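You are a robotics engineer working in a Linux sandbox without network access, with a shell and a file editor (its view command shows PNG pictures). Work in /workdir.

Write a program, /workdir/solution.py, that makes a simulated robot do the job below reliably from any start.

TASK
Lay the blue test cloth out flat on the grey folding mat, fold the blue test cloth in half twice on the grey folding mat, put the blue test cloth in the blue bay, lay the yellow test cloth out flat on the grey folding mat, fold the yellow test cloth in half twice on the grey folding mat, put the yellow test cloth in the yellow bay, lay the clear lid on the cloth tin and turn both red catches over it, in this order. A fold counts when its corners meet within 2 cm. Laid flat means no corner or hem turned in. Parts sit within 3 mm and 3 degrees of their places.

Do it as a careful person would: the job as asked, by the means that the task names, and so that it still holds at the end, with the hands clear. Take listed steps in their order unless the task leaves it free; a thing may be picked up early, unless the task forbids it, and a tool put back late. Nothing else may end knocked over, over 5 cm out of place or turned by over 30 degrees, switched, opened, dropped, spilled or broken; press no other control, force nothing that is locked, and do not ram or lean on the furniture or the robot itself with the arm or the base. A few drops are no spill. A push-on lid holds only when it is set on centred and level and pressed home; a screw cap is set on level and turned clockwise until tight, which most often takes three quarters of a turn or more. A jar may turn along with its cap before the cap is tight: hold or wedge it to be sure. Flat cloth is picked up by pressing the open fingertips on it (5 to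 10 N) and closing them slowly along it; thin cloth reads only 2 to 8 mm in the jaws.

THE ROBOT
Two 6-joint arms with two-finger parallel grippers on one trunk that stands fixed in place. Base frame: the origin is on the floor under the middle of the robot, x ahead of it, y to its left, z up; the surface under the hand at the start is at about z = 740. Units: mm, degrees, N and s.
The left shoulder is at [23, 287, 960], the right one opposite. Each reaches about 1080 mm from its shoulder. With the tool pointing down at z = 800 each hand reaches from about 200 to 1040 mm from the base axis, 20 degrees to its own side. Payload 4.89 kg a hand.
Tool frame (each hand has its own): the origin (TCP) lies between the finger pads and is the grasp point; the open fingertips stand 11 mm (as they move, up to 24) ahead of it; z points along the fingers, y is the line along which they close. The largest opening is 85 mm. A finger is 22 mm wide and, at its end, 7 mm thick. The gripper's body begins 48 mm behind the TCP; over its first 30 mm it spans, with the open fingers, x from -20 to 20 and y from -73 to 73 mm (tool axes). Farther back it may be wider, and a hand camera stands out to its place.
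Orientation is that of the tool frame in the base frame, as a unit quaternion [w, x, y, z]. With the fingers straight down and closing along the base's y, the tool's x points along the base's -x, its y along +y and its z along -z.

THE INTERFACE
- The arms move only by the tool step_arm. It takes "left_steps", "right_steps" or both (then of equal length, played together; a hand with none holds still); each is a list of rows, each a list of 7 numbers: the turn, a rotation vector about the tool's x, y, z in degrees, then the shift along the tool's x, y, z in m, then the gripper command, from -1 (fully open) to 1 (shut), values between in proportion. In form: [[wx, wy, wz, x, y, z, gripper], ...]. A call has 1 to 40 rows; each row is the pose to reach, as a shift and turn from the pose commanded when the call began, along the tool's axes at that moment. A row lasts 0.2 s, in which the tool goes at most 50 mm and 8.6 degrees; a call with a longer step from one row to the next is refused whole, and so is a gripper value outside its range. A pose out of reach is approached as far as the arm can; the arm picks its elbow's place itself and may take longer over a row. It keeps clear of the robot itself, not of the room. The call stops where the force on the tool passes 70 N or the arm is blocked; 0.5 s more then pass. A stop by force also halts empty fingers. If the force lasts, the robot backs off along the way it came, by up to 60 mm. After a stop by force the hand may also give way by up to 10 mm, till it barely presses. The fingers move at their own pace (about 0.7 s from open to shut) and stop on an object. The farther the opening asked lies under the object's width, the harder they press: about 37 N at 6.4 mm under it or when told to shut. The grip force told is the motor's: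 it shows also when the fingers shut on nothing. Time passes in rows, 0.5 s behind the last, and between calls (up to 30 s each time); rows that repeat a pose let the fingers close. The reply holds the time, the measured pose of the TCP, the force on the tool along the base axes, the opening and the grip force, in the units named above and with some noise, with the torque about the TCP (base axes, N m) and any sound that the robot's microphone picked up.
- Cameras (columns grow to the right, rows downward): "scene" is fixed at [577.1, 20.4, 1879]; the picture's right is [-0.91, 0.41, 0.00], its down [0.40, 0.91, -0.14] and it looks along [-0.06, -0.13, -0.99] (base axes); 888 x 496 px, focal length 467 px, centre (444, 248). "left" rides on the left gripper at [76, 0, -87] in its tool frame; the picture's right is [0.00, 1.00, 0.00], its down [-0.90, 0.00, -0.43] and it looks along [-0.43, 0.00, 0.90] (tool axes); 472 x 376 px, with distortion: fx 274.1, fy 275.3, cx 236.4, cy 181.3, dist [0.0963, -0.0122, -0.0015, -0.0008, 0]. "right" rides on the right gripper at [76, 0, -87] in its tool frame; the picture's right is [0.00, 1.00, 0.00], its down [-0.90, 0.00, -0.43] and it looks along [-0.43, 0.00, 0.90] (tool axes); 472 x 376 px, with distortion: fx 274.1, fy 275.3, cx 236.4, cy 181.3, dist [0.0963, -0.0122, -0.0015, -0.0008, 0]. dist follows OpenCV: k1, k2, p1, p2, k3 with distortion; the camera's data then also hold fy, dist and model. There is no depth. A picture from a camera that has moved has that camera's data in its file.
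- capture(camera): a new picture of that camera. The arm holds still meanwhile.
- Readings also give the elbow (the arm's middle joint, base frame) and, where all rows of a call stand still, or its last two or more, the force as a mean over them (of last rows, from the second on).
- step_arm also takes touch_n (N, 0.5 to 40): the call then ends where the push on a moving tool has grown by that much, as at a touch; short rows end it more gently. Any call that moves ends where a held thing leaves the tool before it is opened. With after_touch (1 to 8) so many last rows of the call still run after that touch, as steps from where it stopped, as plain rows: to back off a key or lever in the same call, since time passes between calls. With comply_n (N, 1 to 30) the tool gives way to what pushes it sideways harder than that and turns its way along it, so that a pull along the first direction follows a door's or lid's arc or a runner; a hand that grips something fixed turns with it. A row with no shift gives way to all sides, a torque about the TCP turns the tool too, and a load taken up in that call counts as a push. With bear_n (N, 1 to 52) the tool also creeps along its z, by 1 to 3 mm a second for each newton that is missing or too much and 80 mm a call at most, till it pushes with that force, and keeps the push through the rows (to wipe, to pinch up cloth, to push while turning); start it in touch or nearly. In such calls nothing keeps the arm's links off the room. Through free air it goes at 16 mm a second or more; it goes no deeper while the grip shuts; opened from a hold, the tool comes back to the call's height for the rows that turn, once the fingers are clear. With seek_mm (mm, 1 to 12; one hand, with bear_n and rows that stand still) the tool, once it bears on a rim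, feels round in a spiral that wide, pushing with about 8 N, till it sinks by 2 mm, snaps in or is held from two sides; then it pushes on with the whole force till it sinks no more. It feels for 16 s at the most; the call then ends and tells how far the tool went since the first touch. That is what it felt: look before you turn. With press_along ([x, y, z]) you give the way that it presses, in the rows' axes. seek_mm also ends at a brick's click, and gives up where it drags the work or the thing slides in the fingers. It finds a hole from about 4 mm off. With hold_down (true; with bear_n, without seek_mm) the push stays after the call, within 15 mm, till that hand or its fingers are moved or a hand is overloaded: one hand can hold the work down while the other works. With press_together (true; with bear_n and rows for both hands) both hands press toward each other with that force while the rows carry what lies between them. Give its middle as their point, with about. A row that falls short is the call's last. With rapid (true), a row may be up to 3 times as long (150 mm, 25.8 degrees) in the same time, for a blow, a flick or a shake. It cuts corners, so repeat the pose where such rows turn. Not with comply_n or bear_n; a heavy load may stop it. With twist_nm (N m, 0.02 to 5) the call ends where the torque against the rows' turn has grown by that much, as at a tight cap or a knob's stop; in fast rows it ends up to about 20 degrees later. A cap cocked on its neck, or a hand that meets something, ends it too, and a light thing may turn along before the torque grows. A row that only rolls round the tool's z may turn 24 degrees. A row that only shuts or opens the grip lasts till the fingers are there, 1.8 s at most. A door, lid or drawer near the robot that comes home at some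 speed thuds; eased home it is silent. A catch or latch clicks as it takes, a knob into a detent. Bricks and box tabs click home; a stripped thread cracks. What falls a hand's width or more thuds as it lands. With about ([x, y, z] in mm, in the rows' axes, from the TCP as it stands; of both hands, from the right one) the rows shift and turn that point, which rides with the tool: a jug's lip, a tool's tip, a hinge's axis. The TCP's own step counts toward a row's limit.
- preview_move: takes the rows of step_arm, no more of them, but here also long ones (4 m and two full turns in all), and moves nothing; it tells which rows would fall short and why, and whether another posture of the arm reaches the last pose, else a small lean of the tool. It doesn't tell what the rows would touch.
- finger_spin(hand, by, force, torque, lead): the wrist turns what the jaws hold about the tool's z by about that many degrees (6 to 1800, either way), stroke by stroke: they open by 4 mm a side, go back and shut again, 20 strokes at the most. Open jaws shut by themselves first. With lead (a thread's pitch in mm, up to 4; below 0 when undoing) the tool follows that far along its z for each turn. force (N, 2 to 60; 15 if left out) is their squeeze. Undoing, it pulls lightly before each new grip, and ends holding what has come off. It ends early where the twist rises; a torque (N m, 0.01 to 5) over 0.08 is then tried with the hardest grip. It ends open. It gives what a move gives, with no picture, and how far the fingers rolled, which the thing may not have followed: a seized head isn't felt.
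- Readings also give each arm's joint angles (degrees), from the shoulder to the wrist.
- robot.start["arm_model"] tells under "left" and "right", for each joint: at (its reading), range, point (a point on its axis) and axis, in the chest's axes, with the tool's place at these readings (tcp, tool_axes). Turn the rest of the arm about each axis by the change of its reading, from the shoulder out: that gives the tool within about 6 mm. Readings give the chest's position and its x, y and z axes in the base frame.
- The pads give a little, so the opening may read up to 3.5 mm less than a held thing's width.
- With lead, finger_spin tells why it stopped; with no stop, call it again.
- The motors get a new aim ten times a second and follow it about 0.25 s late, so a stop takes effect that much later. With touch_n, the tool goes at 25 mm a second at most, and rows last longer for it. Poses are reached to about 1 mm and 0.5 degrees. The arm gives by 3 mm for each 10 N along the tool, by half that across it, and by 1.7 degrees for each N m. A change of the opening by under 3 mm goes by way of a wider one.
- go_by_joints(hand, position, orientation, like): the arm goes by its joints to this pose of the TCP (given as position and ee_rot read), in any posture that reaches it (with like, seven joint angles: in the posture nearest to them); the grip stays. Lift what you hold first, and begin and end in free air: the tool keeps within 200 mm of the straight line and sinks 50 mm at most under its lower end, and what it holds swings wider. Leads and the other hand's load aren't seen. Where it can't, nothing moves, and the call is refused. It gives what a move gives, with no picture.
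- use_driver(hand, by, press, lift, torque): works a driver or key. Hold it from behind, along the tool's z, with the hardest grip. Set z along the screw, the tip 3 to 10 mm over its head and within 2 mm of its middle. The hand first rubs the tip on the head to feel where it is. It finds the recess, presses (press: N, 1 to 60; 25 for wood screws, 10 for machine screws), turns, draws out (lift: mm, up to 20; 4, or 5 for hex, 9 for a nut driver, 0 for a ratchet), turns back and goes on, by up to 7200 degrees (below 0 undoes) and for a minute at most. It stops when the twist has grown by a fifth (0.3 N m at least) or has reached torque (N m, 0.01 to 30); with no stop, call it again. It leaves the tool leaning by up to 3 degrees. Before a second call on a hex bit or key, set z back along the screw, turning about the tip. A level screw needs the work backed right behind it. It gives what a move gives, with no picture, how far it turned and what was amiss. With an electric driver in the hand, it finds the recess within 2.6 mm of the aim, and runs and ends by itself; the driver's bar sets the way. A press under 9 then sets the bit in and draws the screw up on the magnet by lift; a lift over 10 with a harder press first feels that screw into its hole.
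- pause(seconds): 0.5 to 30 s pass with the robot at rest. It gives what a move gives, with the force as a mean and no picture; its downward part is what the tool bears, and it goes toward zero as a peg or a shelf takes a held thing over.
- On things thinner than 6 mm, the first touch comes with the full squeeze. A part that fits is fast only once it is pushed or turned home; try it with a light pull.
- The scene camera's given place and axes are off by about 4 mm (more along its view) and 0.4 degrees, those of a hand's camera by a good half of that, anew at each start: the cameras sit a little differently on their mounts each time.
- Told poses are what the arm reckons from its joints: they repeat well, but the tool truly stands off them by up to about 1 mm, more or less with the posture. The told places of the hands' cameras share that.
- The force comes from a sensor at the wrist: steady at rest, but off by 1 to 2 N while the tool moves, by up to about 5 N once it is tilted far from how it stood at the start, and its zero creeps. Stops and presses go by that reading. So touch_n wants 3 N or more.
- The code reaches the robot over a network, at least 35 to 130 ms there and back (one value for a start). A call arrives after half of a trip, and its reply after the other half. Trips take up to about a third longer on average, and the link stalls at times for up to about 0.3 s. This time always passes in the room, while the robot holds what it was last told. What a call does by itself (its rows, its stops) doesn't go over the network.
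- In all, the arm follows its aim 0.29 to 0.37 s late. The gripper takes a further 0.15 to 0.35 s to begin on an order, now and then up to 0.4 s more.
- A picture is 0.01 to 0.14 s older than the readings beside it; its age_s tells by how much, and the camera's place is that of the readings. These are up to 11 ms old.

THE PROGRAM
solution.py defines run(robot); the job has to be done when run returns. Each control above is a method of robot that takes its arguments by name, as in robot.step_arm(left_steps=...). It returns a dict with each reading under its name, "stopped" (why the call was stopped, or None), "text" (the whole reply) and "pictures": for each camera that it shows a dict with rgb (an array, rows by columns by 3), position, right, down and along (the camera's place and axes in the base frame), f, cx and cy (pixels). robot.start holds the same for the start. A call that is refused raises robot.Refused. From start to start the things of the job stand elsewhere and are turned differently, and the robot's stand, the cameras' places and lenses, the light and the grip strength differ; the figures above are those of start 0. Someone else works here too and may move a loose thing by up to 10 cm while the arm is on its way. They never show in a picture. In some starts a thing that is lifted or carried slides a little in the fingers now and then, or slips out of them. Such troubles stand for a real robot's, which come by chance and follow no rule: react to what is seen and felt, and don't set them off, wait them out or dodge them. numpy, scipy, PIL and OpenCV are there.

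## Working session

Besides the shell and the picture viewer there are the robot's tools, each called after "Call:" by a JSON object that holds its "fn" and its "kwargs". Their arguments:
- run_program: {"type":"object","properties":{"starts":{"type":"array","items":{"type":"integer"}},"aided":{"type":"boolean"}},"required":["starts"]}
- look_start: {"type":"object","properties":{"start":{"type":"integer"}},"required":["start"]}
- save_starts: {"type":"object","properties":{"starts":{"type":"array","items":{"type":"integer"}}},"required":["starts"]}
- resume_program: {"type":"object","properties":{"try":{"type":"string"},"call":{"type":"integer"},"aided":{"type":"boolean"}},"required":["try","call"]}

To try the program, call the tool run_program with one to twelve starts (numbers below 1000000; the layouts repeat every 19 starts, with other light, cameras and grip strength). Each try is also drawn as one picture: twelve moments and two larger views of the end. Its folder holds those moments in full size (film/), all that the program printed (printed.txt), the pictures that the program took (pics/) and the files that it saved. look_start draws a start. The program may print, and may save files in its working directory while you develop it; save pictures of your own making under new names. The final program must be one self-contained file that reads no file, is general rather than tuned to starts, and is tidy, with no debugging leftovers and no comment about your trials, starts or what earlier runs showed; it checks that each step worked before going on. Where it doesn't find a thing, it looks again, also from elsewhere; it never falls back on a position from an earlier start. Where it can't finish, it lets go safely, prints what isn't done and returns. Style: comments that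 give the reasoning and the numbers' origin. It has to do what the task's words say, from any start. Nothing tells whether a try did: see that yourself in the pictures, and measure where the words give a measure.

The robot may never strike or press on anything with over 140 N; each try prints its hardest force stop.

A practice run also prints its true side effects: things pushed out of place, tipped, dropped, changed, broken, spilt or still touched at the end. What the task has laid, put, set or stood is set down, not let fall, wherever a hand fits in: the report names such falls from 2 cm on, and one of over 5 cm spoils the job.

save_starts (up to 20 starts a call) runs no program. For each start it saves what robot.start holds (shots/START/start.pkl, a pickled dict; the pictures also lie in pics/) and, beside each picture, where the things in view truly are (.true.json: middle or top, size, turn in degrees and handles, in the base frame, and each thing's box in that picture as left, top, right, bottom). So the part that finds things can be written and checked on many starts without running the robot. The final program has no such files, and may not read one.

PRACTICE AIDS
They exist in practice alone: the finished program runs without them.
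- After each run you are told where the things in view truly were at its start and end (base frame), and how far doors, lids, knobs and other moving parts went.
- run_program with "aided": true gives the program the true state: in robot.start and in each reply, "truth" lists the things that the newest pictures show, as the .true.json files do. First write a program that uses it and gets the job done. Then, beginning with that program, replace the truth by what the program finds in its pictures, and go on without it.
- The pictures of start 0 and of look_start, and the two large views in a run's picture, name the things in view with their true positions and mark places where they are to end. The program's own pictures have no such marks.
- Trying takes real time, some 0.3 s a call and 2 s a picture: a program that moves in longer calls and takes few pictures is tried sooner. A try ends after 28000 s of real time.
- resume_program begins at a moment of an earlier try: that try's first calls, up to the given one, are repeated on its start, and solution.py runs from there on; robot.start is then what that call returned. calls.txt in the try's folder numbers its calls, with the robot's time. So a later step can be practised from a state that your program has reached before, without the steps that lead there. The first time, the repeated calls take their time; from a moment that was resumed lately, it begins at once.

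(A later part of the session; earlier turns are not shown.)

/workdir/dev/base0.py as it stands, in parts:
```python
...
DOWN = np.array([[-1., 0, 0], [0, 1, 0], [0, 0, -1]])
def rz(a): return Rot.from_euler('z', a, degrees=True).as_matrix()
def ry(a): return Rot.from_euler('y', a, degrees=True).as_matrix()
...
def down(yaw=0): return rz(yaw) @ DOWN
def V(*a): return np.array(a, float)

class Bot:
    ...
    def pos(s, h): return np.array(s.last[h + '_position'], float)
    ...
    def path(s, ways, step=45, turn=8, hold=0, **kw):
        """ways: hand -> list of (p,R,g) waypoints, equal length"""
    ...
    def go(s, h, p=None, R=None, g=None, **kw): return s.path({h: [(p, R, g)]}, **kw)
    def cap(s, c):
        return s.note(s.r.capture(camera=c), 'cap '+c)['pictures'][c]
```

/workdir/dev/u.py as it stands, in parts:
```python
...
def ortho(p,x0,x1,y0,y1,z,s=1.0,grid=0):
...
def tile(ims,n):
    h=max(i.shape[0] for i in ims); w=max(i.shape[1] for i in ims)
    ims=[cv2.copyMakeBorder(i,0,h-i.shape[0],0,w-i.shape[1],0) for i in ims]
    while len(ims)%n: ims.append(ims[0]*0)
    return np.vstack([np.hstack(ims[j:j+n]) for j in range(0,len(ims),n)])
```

View /workdir/dev/v/s.jpg

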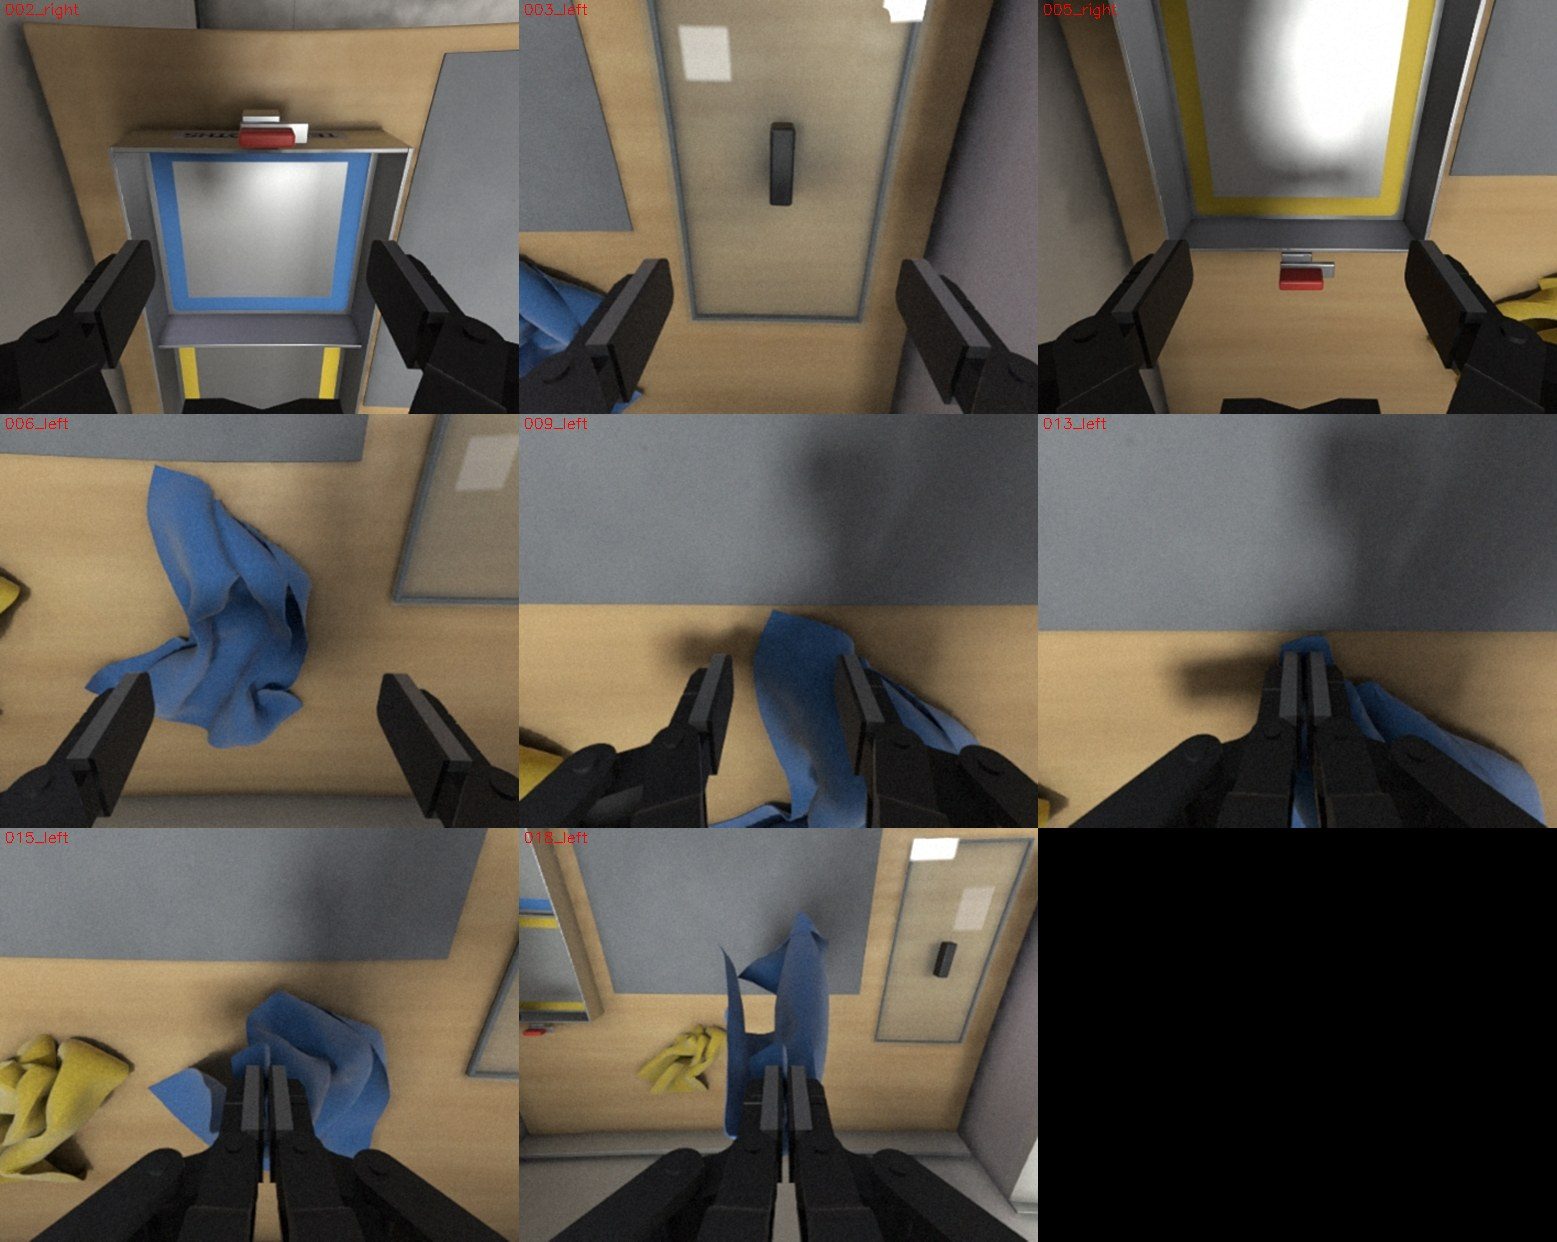

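```bash
cd /workdir; cat >> dev/base0.py <<'E'

def tip(gap): return 24 - 57.15 * (1 - np.sqrt(1 - (gap / 114.3 - 0.1) ** 2))
def G(gap): return 1 - gap / 42.5
def wrap(a, m=360): return (a + m / 2) % m - m / 2
def ang(v): return np.degrees(np.arctan2(v[1], v[0]))
def unit(v): v=np.array(v,float); return v / np.linalg.norm(v)
def pinch(b, h, p, yaw, gap=36, zt=741, force=7):
    b.path({h: [(V(p[0], p[1], max(b.pos(h)[2],840)), down(yaw), G(gap)), (V(p[0], p[1], zt + tip(gap) + 12),)]})
    b.go(h, V(p[0], p[1], 740 + tip(gap) - 6), touch_n=3.5, step=5)
    f = b.last[h + '_ft_force'][2]
    dz = (force - f) * 0.3
    q = b.pos(h) - V(0, 0, dz)
    ways = [(q, None, G(gap))] + [(q + V(0, 0, tip(g) - tip(gap)), None, G(g)) for g in np.linspace(gap, 0, 8)[1:]]
    b.path({h: ways}, hold=2)
E
cat > dev/e2.py <<'E'
def run(robot):
    b = Bot(robot)
    T = b.truth
    m = np.array(T['grey folding mat']['top'])
    name='blue test cloth'
    c = T[name]; oc = np.array(c['own_corners']); hc = np.array(c['corners'])
    sc = [np.linalg.norm(hc - o, axis=1).min() + (o[2]-741) + 0.02*o[0] for o in oc]
    o = oc[np.argmin(sc)]; d = unit((np.array(c['centre']) - o)[:2]); print('corner',np.argmin(sc))
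    p = o[:2] + 16 * d
    pinch(b, 'left', p, wrap(ang(d), 180))
    print(b.last['text'])
    b.path({'left': [(V(*p, 1000),), (V(m[0]+150, m[1]+50, 1180), down(0))]})
    b.go('right', V(m[0]-40, m[1]-130, 1080), rz(45) @ ry(-50) @ DOWN)
    for yaw in (0, 60, 120):
        if yaw: b.go('left', None, down(yaw))
        b.cap('right'); b.cap('left'); print(b.truth[name])
    b.go('right', V(m[0]-40, m[1]-300, 1080), down(0))
    b.path({'left': [(V(m[0], m[1]-180, 1130), down(0)), (V(m[0], m[1]-170, 1080),),(V(m[0], m[1]-40, 880),None,None,30), (V(m[0], m[1]+150, 775),None,None,30), (None,None,G(40)),(None,None,G(40)),(None,None,G(40)),(V(m[0], m[1]+150, 850),), (V(m[0]-20, m[1], 1000),None,-1)]})
    b.cap('left'); print(b.truth[name])
E
cat dev/base0.py dev/e2.py > solution.py
```

```text
(no output)
```

Call:
{"fn": "run_program", "kwargs": {"starts": [0,3,5,9], "aided": true}}

```text
start 0: the program crashed; ended at 26 s after 16 calls; force stops 0; side effects: fab blue is still touched; picture: runs/003_start0/film.png
truly, at the start (base frame, mm): blue test cloth middle [859.0, 57.0, 754.0], its own corners [[763.0, 61.0, 741.0], [733.0, 14.0, 741.0], [908.0, -65.0, 764.0], [946.0, 132.0, 745.0]], 40% lying open; grey folding mat top [545.0, -82.0, 742.0], turned -90.0 degrees; blue bay top [500.0, -442.0, 744.0], turned -90.0 degrees; yellow test cloth middle [867.0, -191.0, 761.0], its own corners [[837.0, -119.0, 756.0], [829.0, -224.0, 741.0], [920.0, -296.0, 741.0], [948.0, -167.0, 741.0]], 27% lying open; yellow bay top [680.0, -442.0, 744.0], turned -90.0 degrees; clear tin lid middle [659.0, 292.0, 757.0], turned 89.0 degrees; front turn catch middle [398.0, -438.0, 800.0], turned to -0.0 degrees (shut 0.0, open 90.0); cloth tin middle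 [590.0, -442.0, 765.0], turned -90.0 degrees; back turn catch middle [782.0, -438.0, 800.0], turned to 0.0 degrees (shut 0.0, open 90.0)
truly, at the end (base frame, mm): blue test cloth middle [607.0, -182.0, 966.0], its own corners [[528.0, -183.0, 941.0], [575.0, -208.0, 1105.0], [549.0, -192.0, 908.0], [659.0, -160.0, 796.0]], 20% lying open; grey folding mat top [545.0, -82.0, 742.0], turned -90.0 degrees; blue bay top [500.0, -442.0, 744.0], turned -90.0 degrees; yellow test cloth middle [867.0, -191.0, 761.0], its own corners [[837.0, -119.0, 756.0], [829.0, -224.0, 741.0], [920.0, -296.0, 741.0], [948.0, -167.0, 741.0]], 27% lying open; yellow bay top [680.0, -442.0, 744.0], turned -90.0 degrees; clear tin lid middle [659.0, 292.0, 757.0], turned 89.0 degrees; front turn catch middle [398.0, -438.0, 800.0], turned to -0.0 degrees (shut 0.0, open 90.0); cloth tin middle [590.0, -442.0, 765.0], turned -90.0 degrees; back turn catch middle [782.0, -438.0, 800.0], turned to 0.0 degrees (shut 0.0, open 90.0)
truly, parts that move: front turn catch turns from 0 (shut) to 90 (open) degrees: -0 at the start, -0 to -0 on the way, -0 at the end; back turn catch turns from 0 (shut) to 90 (open) degrees: 0 at the start, 0 to 0 on the way, 0 at the end
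835.0], [667.0, 47.0, 939.0], [637.0, -54.0, 972.0], [764.0, -68.0, 929.0]], 'top_z': 1164.0, 'own_corners': [[637.0, -54.0, 972.0], [691.0, -45.0, 1145.0], [659.0, -68.0, 953.0], [750.0, 43.0, 835.0]], 'lies_open': 0.21}
[11 52s t=20.0] path 8 stop=None pics=[] l: [696.1, -31.3, 1178.1] F[0.5, -0.1, 0.2] g1.6 r: [504.0, -212.2, 1080.4] F[-0.2, 0.2, -1.1] g85.1
[12 53s t=20.0] cap right stop=None pics=['right'] l: [696.1, -31.3, 1178.1] F[0.5, -0.1, 0.2] g1.6 r: [504.0, -212.2, 1080.4] F[-0.2, 0.2, -1.1] g85.1
[13 54s t=20.0] cap left stop=None pics=['left'] l: [696.1, -31.3, 1178.1] F[0.5, -0.1, 0.2] g1.6 r: [504.0, -212.2, 1080.4] F[-0.2, 0.2, -1.1] g85.1
{'name': 'blue test cloth', 'centre': [688.0, -10.0, 1002.0], 'corners': [[769.0, -2.0, 927.0], [688.0, 51.0, 911.0], [617.0, -12.0, 936.0], [678.0, -96.0, 976.0]], 'top_z': 1164.0, 'own_corners': [[678.0, -96.0, 976.0], [702.0, -44.0, 1142.0], [704.0, -85.0, 950.0], [672.0, 50.0, 831.0]], 'lies_open': 0.2}
[14 60s t=22.8] path 9 stop=None pics=[] l: [696.2, -31.3, 1178.2] F[0.3, -0.4, -0.1] g1.6 r: [505.4, -382.3, 1079.6] F[-0.2, -0.1, 0.3] g85.1
[15 68s t=26.0] path 43 stop=None pics=[] l: [583.8, -198.9, 1142.0] F[0.4, 0.2, -0.3] g1.6 r: [505.2, -382.5, 1079.6] F[0.3, -0.1, 0.0] g85.1
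Traceback (most recent call last):
  File "solution.py", line 99, in run
    b.path({'left': [(V(m[0], m[1]-180, 1130), down(0)), (V(m[0], m[1]-170, 1080),),(V(m[0], m[1]-40, 880),None,None,30), (V(m[0], m[1]+150, 775),None,None,30), (None,None,G(40)),(None,None,G(40)),(None,None,G(40)),(V(m[0], m[1]+150, 850),), (V(m[0]-20, m[1], 1000),None,-1)]})
    ~~~~~~^^^^^^^^^^^^^^^^^^^^^^^^^^^^^^^^^^^^^^^^^^^^^^^^^^^^^^^^^^^^^^^^^^^^^^^^^^^^^^^^^^^^^^^^^^^^^^^^^^^^^^^^^^^^^^^^^^^^^^^^^^^^^^^^^^^^^^^^^^^^^^^^^^^^^^^^^^^^^^^^^^^^^^^^^^^^^^^^^^^^^^^^^^^^^^^^^^^^^^^^^^^^^^^^^^^^^^^^^^^^^^^^^^^^^^^^^^^^^^^^^^^^^^^^^^^^^^^^^^^^^^^^^^^
  File "solution.py", line 61, in path
    rep = s.note(s.r.step_arm(**args, **kw), f'path {N}')
                 ~~~~~~~~~~~~^^^^^^^^^^^^^^
Refused: row 1 steps farther than a row can; nothing moved

start 3: the program crashed; ended at 24 s after 16 calls; force stops 0; side effects: fab blue is still touched; picture: runs/003_start3/film.png
truly, at the start (base frame, mm): blue test cloth middle [908.0, 16.0, 755.0], its own corners [[817.0, 43.0, 741.0], [861.0, -47.0, 741.0], [941.0, -73.0, 741.0], [1033.0, 86.0, 747.0]], 34% lying open; grey folding mat top [595.0, -132.0, 742.0], turned -90.0 degrees; blue bay top [550.0, -492.0, 744.0], turned -90.0 degrees; yellow test cloth middle [892.0, -235.0, 755.0], its own corners [[882.0, -181.0, 740.0], [814.0, -237.0, 752.0], [911.0, -353.0, 741.0], [977.0, -240.0, 741.0]], 28% lying open; yellow bay top [730.0, -492.0, 744.0], turned -90.0 degrees; clear tin lid middle [714.0, 235.0, 757.0], turned -88.0 degrees; front turn catch middle [448.0, -488.0, 800.0], turned to -0.0 degrees (shut 0.0, open 90.0); cloth tin middle [640.0, -492.0, 765.0], turned -90.0 degrees; back turn catch middle [832.0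, -488.0, 800.0], turned to 0.0 degrees (shut 0.0, open 90.0)
truly, at the end (base frame, mm): blue test cloth middle [774.0, 11.0, 954.0], its own corners [[785.0, -18.0, 966.0], [803.0, 31.0, 936.0], [814.0, 22.0, 815.0], [725.0, -4.0, 852.0]], 14% lying open; grey folding mat top [595.0, -132.0, 742.0], turned -90.0 degrees; blue bay top [550.0, -492.0, 744.0], turned -90.0 degrees; yellow test cloth middle [892.0, -235.0, 755.0], its own corners [[882.0, -181.0, 740.0], [814.0, -237.0, 752.0], [911.0, -353.0, 741.0], [977.0, -240.0, 741.0]], 28% lying open; yellow bay top [730.0, -492.0, 744.0], turned -90.0 degrees; clear tin lid middle [714.0, 235.0, 757.0], turned -88.0 degrees; front turn catch middle [448.0, -488.0, 800.0], turned to -0.0 degrees (shut 0.0, open 90.0); cloth tin middle [640.0, -492.0, 765.0], turned -90.0 degrees; back turn catch middle [832.0, -488.0, 800.0], turned to 0.0 degrees (shut 0.0, open 90.0)
truly, parts that move: front turn catch turns from 0 (shut) to 90 (open) degrees: -0 at the start, -0 to -0 on the way, -0 at the end; back turn catch turns from 0 (shut) to 90 (open) degrees: 0 at the start, 0 to 0 on the way, 0 at the end
corners': [[877.0, 54.0, 967.0], [775.0, 60.0, 848.0], [745.0, 0.0, 995.0], [843.0, -28.0, 989.0]], 'top_z': 1050.0, 'own_corners': [[791.0, -3.0, 966.0], [841.0, 7.0, 933.0], [833.0, -10.0, 812.0], [775.0, 60.0, 848.0]], 'lies_open': 0.14}
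[11 60s t=20.5] path 8 stop=None pics=[] l: [797.8, -3.8, 1064.3] F[0.0, -0.9, -0.1] g1.6 r: [554.2, -262.0, 1080.1] F[-1.0, 1.2, 0.0] g85.2
[12 62s t=20.5] cap right stop=None pics=['right'] l: [797.8, -3.8, 1064.3] F[0.0, -0.9, -0.1] g1.6 r: [554.2, -262.0, 1080.1] F[-1.0, 1.2, 0.0] g85.2
[13 62s t=20.5] cap left stop=None pics=['left'] l: [797.8, -3.8, 1064.3] F[0.0, -0.9, -0.1] g1.6 r: [554.2, -262.0, 1080.1] F[-1.0, 1.2, 0.0] g85.2
{'name': 'blue test cloth', 'centre': [782.0, 23.0, 950.0], 'corners': [[840.0, 26.0, 988.0], [786.0, 97.0, 969.0], [734.0, 7.0, 848.0], [753.0, -46.0, 989.0]], 'top_z': 1051.0, 'own_corners': [[796.0, -6.0, 964.0], [808.0, 44.0, 933.0], [821.0, 31.0, 812.0], [734.0, 7.0, 848.0]], 'lies_open': 0.14}
[14 68s t=23.1] path 9 stop=None pics=[] l: [797.6, -3.6, 1064.5] F[0.2, 0.0, 0.2] g1.6 r: [555.3, -431.6, 1081.1] F[0.0, 1.2, 0.6] g85.2
[15 71s t=24.1] path 43 stop=None pics=[] l: [788.4, -18.0, 1068.0] F[0.4, 0.0, 0.0] g1.6 r: [555.3, -432.0, 1080.7] F[0.1, 0.4, 0.4] g85.2
Traceback (most recent call last):
  File "solution.py", line 99, in run
    b.path({'left': [(V(m[0], m[1]-180, 1130), down(0)), (V(m[0], m[1]-170, 1080),),(V(m[0], m[1]-40, 880),None,None,30), (V(m[0], m[1]+150, 775),None,None,30), (None,None,G(40)),(None,None,G(40)),(None,None,G(40)),(V(m[0], m[1]+150, 850),), (V(m[0]-20, m[1], 1000),None,-1)]})
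    ~~~~~~^^^^^^^^^^^^^^^^^^^^^^^^^^^^^^^^^^^^^^^^^^^^^^^^^^^^^^^^^^^^^^^^^^^^^^^^^^^^^^^^^^^^^^^^^^^^^^^^^^^^^^^^^^^^^^^^^^^^^^^^^^^^^^^^^^^^^^^^^^^^^^^^^^^^^^^^^^^^^^^^^^^^^^^^^^^^^^^^^^^^^^^^^^^^^^^^^^^^^^^^^^^^^^^^^^^^^^^^^^^^^^^^^^^^^^^^^^^^^^^^^^^^^^^^^^^^^^^^^^^^^^^^^^^
  File "solution.py", line 61, in path
    rep = s.note(s.r.step_arm(**args, **kw), f'path {N}')
                 ~~~~~~~~~~~~^^^^^^^^^^^^^^
Refused: row 1 steps farther than a row can; nothing moved

start 5: the program crashed; ended at 7 s after 3 calls; force stops 0; side effects: none; picture: runs/003_start5/film.png
truly, at the start (base frame, mm): blue test cloth middle [875.0, 34.0, 754.0], its own corners [[784.0, 32.0, 741.0], [775.0, -30.0, 741.0], [936.0, -93.0, 746.0], [994.0, 109.0, 748.0]], 40% lying open; grey folding mat top [545.0, -82.0, 742.0], turned -90.0 degrees; blue bay top [500.0, -442.0, 744.0], turned -90.0 degrees; yellow test cloth middle [836.0, -211.0, 755.0], its own corners [[810.0, -181.0, 741.0], [755.0, -236.0, 756.0], [874.0, -329.0, 741.0], [922.0, -182.0, 741.0]], 32% lying open; yellow bay top [680.0, -442.0, 744.0], turned -90.0 degrees; clear tin lid middle [616.0, 320.0, 757.0], turned -86.0 degrees; back turn catch middle [782.0, -438.0, 800.0], turned to 0.0 degrees (shut 0.0, open 90.0); cloth tin middle [590.0, -442.0, 765.0], turned -90.0 degrees; front turn catch middle [398.0, -438.0, 800.0], turned to -0.0 degrees (shut 0.0, open 90.0)
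truly, at the end (base frame, mm): blue test cloth middle [875.0, 34.0, 754.0], its own corners [[784.0, 32.0, 741.0], [775.0, -30.0, 741.0], [936.0, -93.0, 746.0], [994.0, 109.0, 748.0]], 40% lying open; grey folding mat top [545.0, -82.0, 742.0], turned -90.0 degrees; blue bay top [500.0, -442.0, 744.0], turned -90.0 degrees; yellow test cloth middle [836.0, -211.0, 755.0], its own corners [[810.0, -181.0, 741.0], [755.0, -236.0, 756.0], [874.0, -329.0, 741.0], [922.0, -182.0, 741.0]], 32% lying open; yellow bay top [680.0, -442.0, 744.0], turned -90.0 degrees; clear tin lid middle [616.0, 320.0, 757.0], turned -86.0 degrees; back turn catch middle [782.0, -438.0, 800.0], turned to 0.0 degrees (shut 0.0, open 90.0); cloth tin middle [590.0, -442.0, 765.0], turned -90.0 degrees; front turn catch middle [398.0, -438.0, 800.0], turned to -0.0 degrees (shut 0.0, open 90.0)
truly, parts that move: back turn catch turns from 0 (shut) to 90 (open) degrees: 0 at the start, 0 to 0 on the way, 0 at the end; front turn catch turns from 0 (shut) to 90 (open) degrees: -0 at the start, -0 to -0 on the way, -0 at the end
corner 2
[1 2s t=2.3] path 18 stop=None pics=[] l: [779.2, -10.2, 1091.2] F[-0.5, 0.3, -0.1] g50.8 r: [648.9, -370.2, 1016.8] F[-0.5, -0.1, -0.3] g85.2
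[2 6s t=7.0] path 75 stop=None pics=[] l: [814.7, -26.3, 1006.0] F[-0.1, 0.1, 0.3] g35.6 r: [648.9, -370.2, 1016.8] F[-0.7, -0.4, -0.2] g85.2
Traceback (most recent call last):
  File "solution.py", line 91, in run
    pinch(b, 'left', p, wrap(ang(d), 180))
    ~~~~~^^^^^^^^^^^^^^^^^^^^^^^^^^^^^^^^^
  File "solution.py", line 76, in pinch
    b.go(h, V(p[0], p[1], 740 + tip(gap) - 6), touch_n=3.5, step=5)
    ~~~~^^^^^^^^^^^^^^^^^^^^^^^^^^^^^^^^^^^^^^^^^^^^^^^^^^^^^^^^^^^
  File "solution.py", line 65, in go
    def go(s, h, p=None, R=None, g=None, **kw): return s.path({h: [(p, R, g)]}, **kw)
                                                       ~~~~~~^^^^^^^^^^^^^^^^^^^^^^^^
  File "solution.py", line 61, in path
    rep = s.note(s.r.step_arm(**args, **kw), f'path {N}')
                 ~~~~~~~~~~~~^^^^^^^^^^^^^^
Refused: row 1 steps farther than a row can; nothing moved

start 9: the program crashed; ended at 38 s after 17 calls; force stops 0; side effects: none; picture: runs/003_start9/film.png
truly, at the start (base frame, mm): blue test cloth middle [772.0, -14.0, 756.0], its own corners [[679.0, 9.0, 741.0], [704.0, -57.0, 741.0], [792.0, -111.0, 741.0], [906.0, 26.0, 747.0]], 38% lying open; grey folding mat top [445.0, -132.0, 742.0], turned -90.0 degrees; blue bay top [400.0, -492.0, 744.0], turned -90.0 degrees; yellow test cloth middle [795.0, -276.0, 756.0], its own corners [[775.0, -221.0, 741.0], [724.0, -292.0, 762.0], [822.0, -392.0, 743.0], [876.0, -258.0, 741.0]], 30% lying open; yellow bay top [580.0, -492.0, 744.0], turned -90.0 degrees; clear tin lid middle [555.0, 242.0, 757.0], turned -89.0 degrees; back turn catch middle [682.0, -488.0, 800.0], turned to 0.0 degrees (shut 0.0, open 90.0); cloth tin middle [490.0, -492.0, 765.0], turned -90.0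 degrees; front turn catch middle [298.0, -488.0, 800.0], turned to -0.0 degrees (shut 0.0, open 90.0)
truly, at the end (base frame, mm): blue test cloth middle [759.0, -81.0, 756.0], its own corners [[706.0, 26.0, 741.0], [697.0, -60.0, 741.0], [799.0, -203.0, 750.0], [794.0, -169.0, 741.0]], 30% lying open; grey folding mat top [445.0, -132.0, 742.0], turned -90.0 degrees; blue bay top [400.0, -492.0, 744.0], turned -90.0 degrees; yellow test cloth middle [795.0, -276.0, 755.0], its own corners [[775.0, -221.0, 741.0], [724.0, -292.0, 763.0], [822.0, -392.0, 743.0], [876.0, -258.0, 741.0]], 30% lying open; yellow bay top [580.0, -492.0, 744.0], turned -90.0 degrees; clear tin lid middle [555.0, 242.0, 757.0], turned -89.0 degrees; front turn catch middle [298.0, -488.0, 800.0], turned to -0.0 degrees (shut 0.0, open 90.0); cloth tin middle [490.0, -492.0, 765.0], turned -90.0 degrees; back turn catch middle [682.0, -488.0, 800.0], turned to 0.0 degrees (shut 0.0, open 90.0)
truly, parts that move: back turn catch turns from 0 (shut) to 90 (open) degrees: 0 at the start, 0 to 0 on the way, 0 at the end; front turn catch turns from 0 (shut) to 90 (open) degrees: -0 at the start, -0 to -0 on the way, -0 at the end
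-172.0, 751.0], [729.0, 24.0, 756.0], [672.0, -24.0, 755.0], [765.0, -202.0, 770.0]], 'top_z': 795.0, 'own_corners': [[706.0, 26.0, 741.0], [697.0, -60.0, 741.0], [799.0, -203.0, 750.0], [794.0, -169.0, 741.0]], 'lies_open': 0.3}
[12 60s t=32.0] path 13 stop=None pics=[] l: [785.9, -93.4, 968.1] F[0.1, 0.0, -1.1] g0.0 r: [405.7, -262.6, 1080.0] F[0.2, -0.9, 3.3] g85.3
[13 61s t=32.0] cap right stop=None pics=['right'] l: [785.9, -93.4, 968.1] F[0.1, 0.0, -1.1] g0.0 r: [405.7, -262.6, 1080.0] F[0.2, -0.9, 3.3] g85.3
[14 62s t=32.0] cap left stop=None pics=['left'] l: [785.9, -93.4, 968.1] F[0.1, 0.0, -1.1] g0.0 r: [405.7, -262.6, 1080.0] F[0.2, -0.9, 3.3] g85.3
{'name': 'blue test cloth', 'centre': [759.0, -81.0, 756.0], 'corners': [[828.0, -172.0, 751.0], [729.0, 24.0, 756.0], [672.0, -24.0, 755.0], [765.0, -202.0, 770.0]], 'top_z': 795.0, 'own_corners': [[706.0, 26.0, 741.0], [697.0, -60.0, 741.0], [799.0, -203.0, 750.0], [794.0, -169.0, 741.0]], 'lies_open': 0.3}
[15 64s t=34.6] path 9 stop=None pics=[] l: [786.0, -93.4, 968.0] F[0.3, 0.0, -0.4] g0.0 r: [404.9, -431.9, 1079.7] F[0.5, 0.6, 0.9] g85.3
[16 67s t=38.0] path 43 stop=None pics=[] l: [476.5, -291.6, 1117.6] F[0.3, 0.0, -0.9] g0.0 r: [404.7, -432.1, 1079.7] F[0.6, 0.1, 0.2] g85.3
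Traceback (most recent call last):
  File "solution.py", line 99, in run
    b.path({'left': [(V(m[0], m[1]-180, 1130), down(0)), (V(m[0], m[1]-170, 1080),),(V(m[0], m[1]-40, 880),None,None,30), (V(m[0], m[1]+150, 775),None,None,30), (None,None,G(40)),(None,None,G(40)),(None,None,G(40)),(V(m[0], m[1]+150, 850),), (V(m[0]-20, m[1], 1000),None,-1)]})
    ~~~~~~^^^^^^^^^^^^^^^^^^^^^^^^^^^^^^^^^^^^^^^^^^^^^^^^^^^^^^^^^^^^^^^^^^^^^^^^^^^^^^^^^^^^^^^^^^^^^^^^^^^^^^^^^^^^^^^^^^^^^^^^^^^^^^^^^^^^^^^^^^^^^^^^^^^^^^^^^^^^^^^^^^^^^^^^^^^^^^^^^^^^^^^^^^^^^^^^^^^^^^^^^^^^^^^^^^^^^^^^^^^^^^^^^^^^^^^^^^^^^^^^^^^^^^^^^^^^^^^^^^^^^^^^^^^
  File "solution.py", line 61, in path
    rep = s.note(s.r.step_arm(**args, **kw), f'path {N}')
                 ~~~~~~~~~~~~^^^^^^^^^^^^^^
Refused: row 1 steps farther than a row can; nothing moved
```

```bash
cd /workdir; ls runs; for r in runs/00[3-6]*; do echo $r; grep -E '^\[[0-9]|^\{|corner' $r/printed.txt | cut -c1-330 | sed -e "s/'corners.*'own_c/own_c/"; done | head -60
```

```text
002_start0
003_start0
003_start3
003_start5
003_start9
runs/003_start0
corner 1
[1 3s t=3.1] path 12 stop=None pics=[] l: [748.2, 19.1, 775.5] F[0.8, -0.1, 0.4] g36.4 r: [514.5, -379.0, 996.2] F[0.4, 0.1, 0.1] g85.1
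[2 7s t=4.7] path 4 stop=stopped in row 4 (left hand): the force on the tool changed by as much as was asked; the commanded pose now lies on the row's line, as far along as the tool got pics=[] l: [748.4, 19.9, 763.9] F[0.3, 0.4, 1.3] g36.4 r: [514.5, -379.0, 996.3] F[0.0, -0.2, 0.0] g85.1
[3 20s t=9.6] path 10 stop=None pics=[] l: [749.3, 19.7, 765.2] F[0.5, 0.4, 4.0] g1.6 r: [514.4, -379.0, 996.3] F[-0.1, -0.2, 0.4] g85.1
[4 29s t=12.5] path 11 stop=None pics=[] l: [695.6, -31.5, 1178.9] F[0.2, 0.0, -0.6] g1.6 r: [514.5, -378.9, 996.2] F[0.3, 0.1, 0.2] g85.1
[5 36s t=15.0] path 9 stop=None pics=[] l: [695.9, -31.5, 1178.4] F[0.3, 0.1, -0.1] g1.6 r: [504.0, -212.1, 1080.4] F[-0.4, -0.1, -1.6] g85.1
[6 39s t=15.0] cap right stop=None pics=['right'] l: [695.9, -31.5, 1178.4] F[0.3, 0.1, -0.1] g1.6 r: [504.0, -212.1, 1080.4] F[-0.4, -0.1, -1.6] g85.1
[7 39s t=15.0] cap left stop=None pics=['left'] l: [695.9, -31.5, 1178.4] F[0.3, 0.1, -0.1] g1.6 r: [504.0, -212.1, 1080.4] F[-0.4, -0.1, -1.6] g85.1
{'name': 'blue test cloth', 'centre': [725.0, -33.0, 1008.0], own_corners': [[657.0, 25.0, 969.0], [681.0, -31.0, 1147.0], [643.0, -7.0, 958.0], [789.0, -58.0, 840.0]], 'lies_open': 0.21}
[8 45s t=17.5] path 8 stop=None pics=[] l: [695.9, -31.2, 1178.0] F[0.1, 0.0, -0.1] g1.6 r: [504.1, -212.2, 1080.4] F[0.0, 0.0, -1.3] g85.1
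[9 46s t=17.5] cap right stop=None pics=['right'] l: [695.9, -31.2, 1178.0] F[0.1, 0.0, -0.1] g1.6 r: [504.1, -212.2, 1080.4] F[0.0, 0.0, -1.3] g85.1
[10 47s t=17.5] cap left stop=None pics=['left'] l: [695.9, -31.2, 1178.0] F[0.1, 0.0, -0.1] g1.6 r: [504.1, -212.2, 1080.4] F[0.0, 0.0, -1.3] g85.1
{'name': 'blue test cloth', 'centre': [710.0, -9.0, 1004.0], own_corners': [[637.0, -54.0, 972.0], [691.0, -45.0, 1145.0], [659.0, -68.0, 953.0], [750.0, 43.0, 835.0]], 'lies_open': 0.21}
[11 52s t=20.0] path 8 stop=None pics=[] l: [696.1, -31.3, 1178.1] F[0.5, -0.1, 0.2] g1.6 r: [504.0, -212.2, 1080.4] F[-0.2, 0.2, -1.1] g85.1
[12 53s t=20.0] cap right stop=None pics=['right'] l: [696.1, -31.3, 1178.1] F[0.5, -0.1, 0.2] g1.6 r: [504.0, -212.2, 1080.4] F[-0.2, 0.2, -1.1] g85.1
[13 54s t=20.0] cap left stop=None pics=['left'] l: [696.1, -31.3, 1178.1] F[0.5, -0.1, 0.2] g1.6 r: [504.0, -212.2, 1080.4] F[-0.2, 0.2, -1.1] g85.1
{'name': 'blue test cloth', 'centre': [688.0, -10.0, 1002.0], own_corners': [[678.0, -96.0, 976.0], [702.0, -44.0, 1142.0], [704.0, -85.0, 950.0], [672.0, 50.0, 831.0]], 'lies_open': 0.2}
[14 60s t=22.8] path 9 stop=None pics=[] l: [696.2, -31.3, 1178.2] F[0.3, -0.4, -0.1] g1.6 r: [505.4, -382.3, 1079.6] F[-0.2, -0.1, 0.3] g85.1
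[15 68s t=26.0] path 43 stop=None pics=[] l: [583.8, -198.9, 1142.0] F[0.4, 0.2, -0.3] g1.6 r: [505.2, -382.5, 1079.6] F[0.3, -0.1, 0.0] g85.1
runs/003_start3
corner 0
[1 4s t=3.5] path 13 stop=None pics=[] l: [832.4, 38.4, 776.2] F[0.1, -0.4, 0.4] g36.4 r: [588.5, -423.5, 1052.9] F[0.0, -0.4, -0.2] g85.2
[2 9s t=4.9] path 4 stop=stopped in row 4 (left hand): the force on the tool changed by as much as was asked; the commanded pose now lies on the row's line, as far along as the tool got pics=[] l: [832.5, 38.6, 766.2] F[0.2, 0.0, 1.9] g36.4 r: [588.6, -423.5, 1052.8] F[0.1, 0.0, 0.5] g85.2
[3 20s t=9.3] path 10 stop=None pics=[] l: [832.6, 37.9, 767.0] F[-0.2, -0.1, 2.7] g1.6 r: [588.6, -423.5, 1052.9] F[0.2, 0.1, 0.4] g85.2
[4 31s t=12.0] path 12 stop=None pics=[] l: [797.9, -4.2, 1065.2] F[0.2, -0.7, 0.2] g1.6 r: [588.6, -423.5, 1052.9] F[0.1, 0.0, 0.3] g85.2
[5 38s t=14.6] path 9 stop=None pics=[] l: [797.9, -4.3, 1065.2] F[-0.1, -0.3, -0.2] g1.6 r: [553.9, -261.7, 1080.5] F[-1.1, 1.2, 0.5] g85.2
[6 40s t=14.6] cap right stop=None pics=['right'] l: [797.9, -4.3, 1065.2] F[-0.1, -0.3, -0.2] g1.6 r: [553.9, -261.7, 1080.5] F[-1.1, 1.2, 0.5] g85.2
[7 41s t=14.6] cap left stop=None pics=['left'] l: [797.9, -4.3, 1065.2] F[-0.1, -0.3, -0.2] g1.6 r: [553.9, -261.7, 1080.5] F[-1.1, 1.2, 0.5] g85.2
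{'name': 'blue test cloth', 'centre': [828.0, -10.0, 951.0], own_corners': [[799.0, 4.0, 966.0], [825.0, -45.0, 934.0], [802.0, -43.0, 814.0], [854.0, 33.0, 848.0]], 'lies_open': 0.13}
[8 51s t=18.0] path 9 stop=None pics=[] l: [797.7, -4.0, 1064.8] F[0.1, 0.1, -0.1] g1.6 r: [553.9, -261.8, 1080.3] F[-1.4, 0.6, 0.1] g85.2
[9 52s t=18.0] cap right stop=None pics=['right'] l: [797.7, -4.0, 1064.8] F[0.1, 0.1, -0.1] g1.6 r: [553.9, -261.8, 1080.3] F[-1.4, 0.6, 0.1] g85.2
[10 53s t=18.0] cap left stop=None pics=['left'] l: [797.7, -4.0, 1064.8] F[0.1, 0.1, -0.1] g1.6 r: [553.9, -261.8, 1080.3] F[-1.4, 0.6, 0.1] g85.2
{'name': 'blue test cloth', 'centre': [812.0, 22.0, 950.0], own_corners': [[791.0, -3.0, 966.0], [841.0, 7.0, 933.0], [833.0, -10.0, 812.0], [775.0, 60.0, 848.0]], 'lies_open': 0.14}
[11 60s t=20.5] path 8 stop=None pics=[] l: [797.8, -3.8, 1064.3] F[0.0, -0.9, -0.1] g1.6 r: [554.2, -262.0, 1080.1] F[-1.0, 1.2, 0.0] g85.2
[12 62s t=20.5] cap right stop=None pics=['right'] l: [797.8, -3.8, 1064.3] F[0.0, -0.9, -0.1] g1.6 r: [554.2, -262.0, 1080.1] F[-1.0, 1.2, 0.0] g85.2
[13 62s t=20.5] cap left stop=None pics=['left'] l: [797.8, -3.8, 1064.3] F[0.0, -0.9, -0.1] g1.6 r: [554.2, -262.0, 1080.1] F[-1.0, 1.2, 0.0] g85.2
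{'name': 'blue test cloth', 'centre': [782.0, 23.0, 950.0], own_corners': [[796.0, -6.0, 964.0], [808.0, 44.0, 933.0], [821.0, 31.0, 812.0], [734.0, 7.0, 848.0]], 'lies_open': 0.14}
[14 68s t=23.1] path 9 stop=None pics=[] l: [797.6, -3.6, 1064.5] F[0.2, 0.0, 0.2] g1.6 r: [555.3, -431.6, 1081.1] F[0.0, 1.2, 0.6] g85.2
[15 71s t=24.1] path 43 stop=None pics=[] l: [788.4, -18.0, 1068.0] F[0.4, 0.0, 0.0] g1.6 r: [555.3, -432.0, 1080.7] F[0.1, 0.4, 0.4] g85.2
runs/003_start5
corner 2
[1 2s t=2.3] path 18 stop=None pics=[] l: [779.2, -10.2, 1091.2] F[-0.5, 0.3, -0.1] g50.8 r: [648.9, -370.2, 1016.8] F[-0.5, -0.1, -0.3] g85.2
[2 6s t=7.0] path 75 stop=None pics=[] l: [814.7, -26.3, 1006.0] F[-0.1, 0.1, 0.3] g35.6 r: [648.9, -370.2, 1016.8] F[-0.7, -0.4, -0.2] g85.2
runs/003_start9
corner 2
[1 3s t=2.5] path 17 stop=None pics=[] l: [758.0, -80.8, 1048.0] F[-1.8, 0.5, -0.6] g41.0 r: [531.2, -479.6, 1084.9] F[0.5, -0.3, 0.7] g85.3
[2 10s t=11.2] path 59 stop=None pics=[] l: [778.9, -90.0, 850.8] F[-0.1, 0.4, -0.3] g35.6 r: [531.0, -479.6, 1085.0] F[0.1, 0.5, 0.1] g85.3
[3 16s t=15.6] path 59 stop=stopped in row 19 (left hand): the force on the tool changed by as much as was asked; the commanded pose now lies on the row's line, as far along as the tool got pics=[] l: [788.5, -95.6, 764.8] F[-0.7, 0.2, 1.0] g35.6 r: [531.0, -479.6, 1085.0] F[0.1, 0.4, 0.2] g85.3
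[4 31s t=20.7] path 10 stop=None pics=[] l: [788.2, -95.6, 765.5] F[-1.1, -0.8, 4.4] g1.1 r: [530.9, -479.6, 1085.1] F[0.8, 0.5, 0.4] g85.3
[5 38s t=22.6] path 15 stop=None pics=[] l: [787.2, -94.4, 968.6] F[0.0, 0.5, -1.0] g0.7 r: [531.0, -479.5, 1085.1] F[0.0, 0.2, 0.5] g85.3
[6 44s t=25.1] path 9 stop=None pics=[] l: [787.2, -94.3, 968.4] F[0.3, 0.8, -0.6] g0.7 r: [405.5, -262.5, 1079.8] F[0.2, -0.2, 3.0] g85.3
[7 45s t=25.1] cap right stop=None pics=['right'] l: [787.2, -94.3, 968.4] F[0.3, 0.8, -0.6] g0.7 r: [405.5, -262.5, 1079.8] F[0.2, -0.2, 3.0] g85.3
[8 46s t=25.1] cap left stop=None pics=['left'] l: [787.2, -94.3, 968.4] F[0.3, 0.8, -0.6] g0.7 r: [405.5, -262.5, 1079.8] F[0.2, -0.2, 3.0] g85.3
{'name': 'blue test cloth', 'centre': [756.0, -54.0, 811.0], own_corners': [[697.0, 24.0, 742.0], [704.0, -58.0, 741.0], [776.0, -156.0, 915.0], [804.0, -152.0, 780.0]], 'lies_open': 0.23}
[9 55s t=28.5] path 17 stop=stopped in row 14 (left hand): the held thing left the tool; the commanded pose is now the measured one pics=[] l: [786.8, -94.1, 968.2] F[0.5, 0.6, -0.3] g0.0 r: [405.6, -262.6, 1080.0] F[0.1, -1.6, 3.5] g85.3
[10 56s t=28.5] cap right stop=None pics=['right'] l: [786.8, -94.1, 968.2] F[0.5, 0.6, -0.3] g0.0 r: [405.6, -262.6, 1080.0] F[0.1, -1.6, 3.5] g85.3
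[11 57s t=28.5] cap left stop=None pics=['left'] l: [786.8, -94.1, 968.2] F[0.5, 0.6, -0.3] g0.0 r: [405.6, -262.6, 1080.0] F[0.1, -1.6, 3.5] g85.3
{'name': 'blue test cloth', 'centre': [759.0, -81.0, 756.0], own_corners': [[706.0, 26.0, 741.0], [697.0, -60.0, 741.0], [799.0, -203.0, 750.0], [794.0, -169.0, 741.0]], 'lies_open': 0.3}
[12 60s t=32.0] path 13 stop=None pics=[] l: [785.9, -93.4, 968.1] F[0.1, 0.0, -1.1] g0.0 r: [405.7, -262.6, 1080.0] F[0.2, -0.9, 3.3] g85.3
```

View /workdir/dev/v/s.jpg

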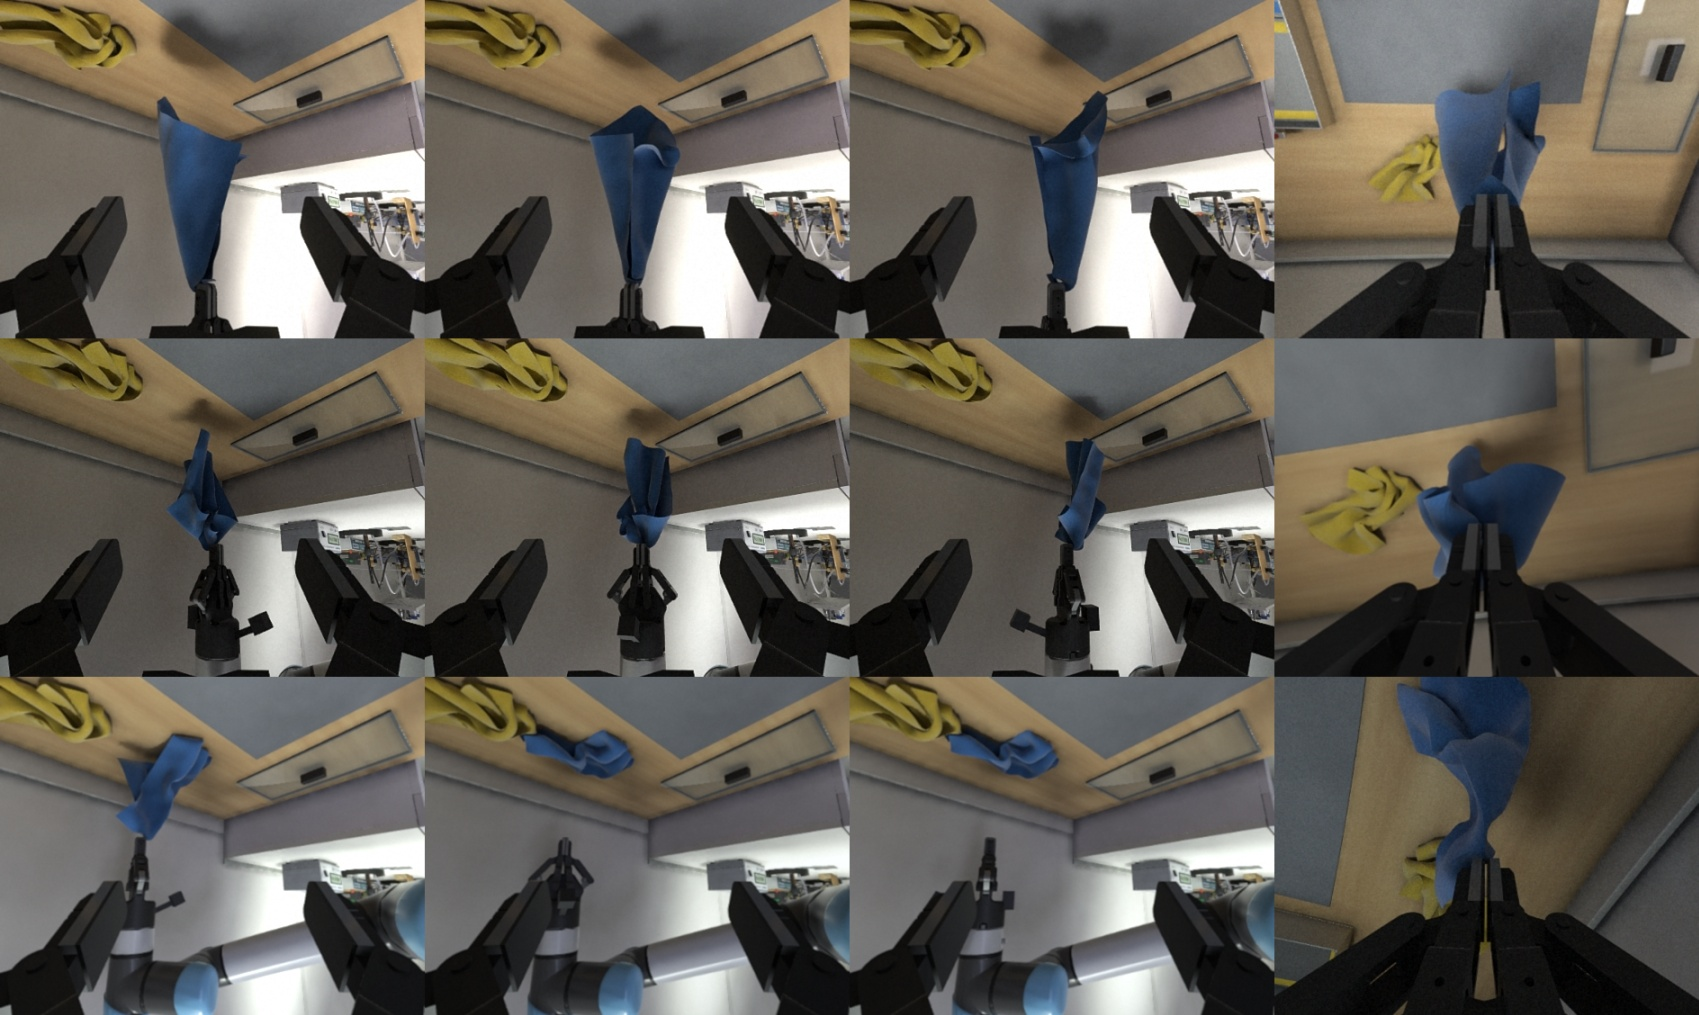

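```bash
cd /workdir/dev; python3 - <<'E'
from u import *
ims=[]
for i in (1,2,3,4,5,6,7,11,12,15,17,18):
    s=pickle.load(open(f'../shots/{i}/start.pkl','rb'))
    t={o['name']:o for o in json.load(open(f'../shots/{i}/pics/000_scene.true.json'))['things']}
    for n in ('blue','yellow'):
        c=t[n+' test cloth']; x,y,_=c['centre']
        im=ortho(s['pictures']['scene'],x-150,x+150,y-150,y+150,745,1.1)
        for k,o in enumerate(c['own_corners']):
            q=(int((y+150-o[1])/1.1),int((x+150-o[0])/1.1)); cv2.circle(im,q,3,(0,0,255),-1); cv2.putText(im,f'{k}:{int(o[2]-740)}',q,0,.4,(255,255,255))
        cv2.putText(im,str(i),(4,14),0,.5,(0,0,255),1)
        ims.append(im)
cv2.imwrite('v/s.jpg',tile(ims,6))
E
```

```text
(no output)
```

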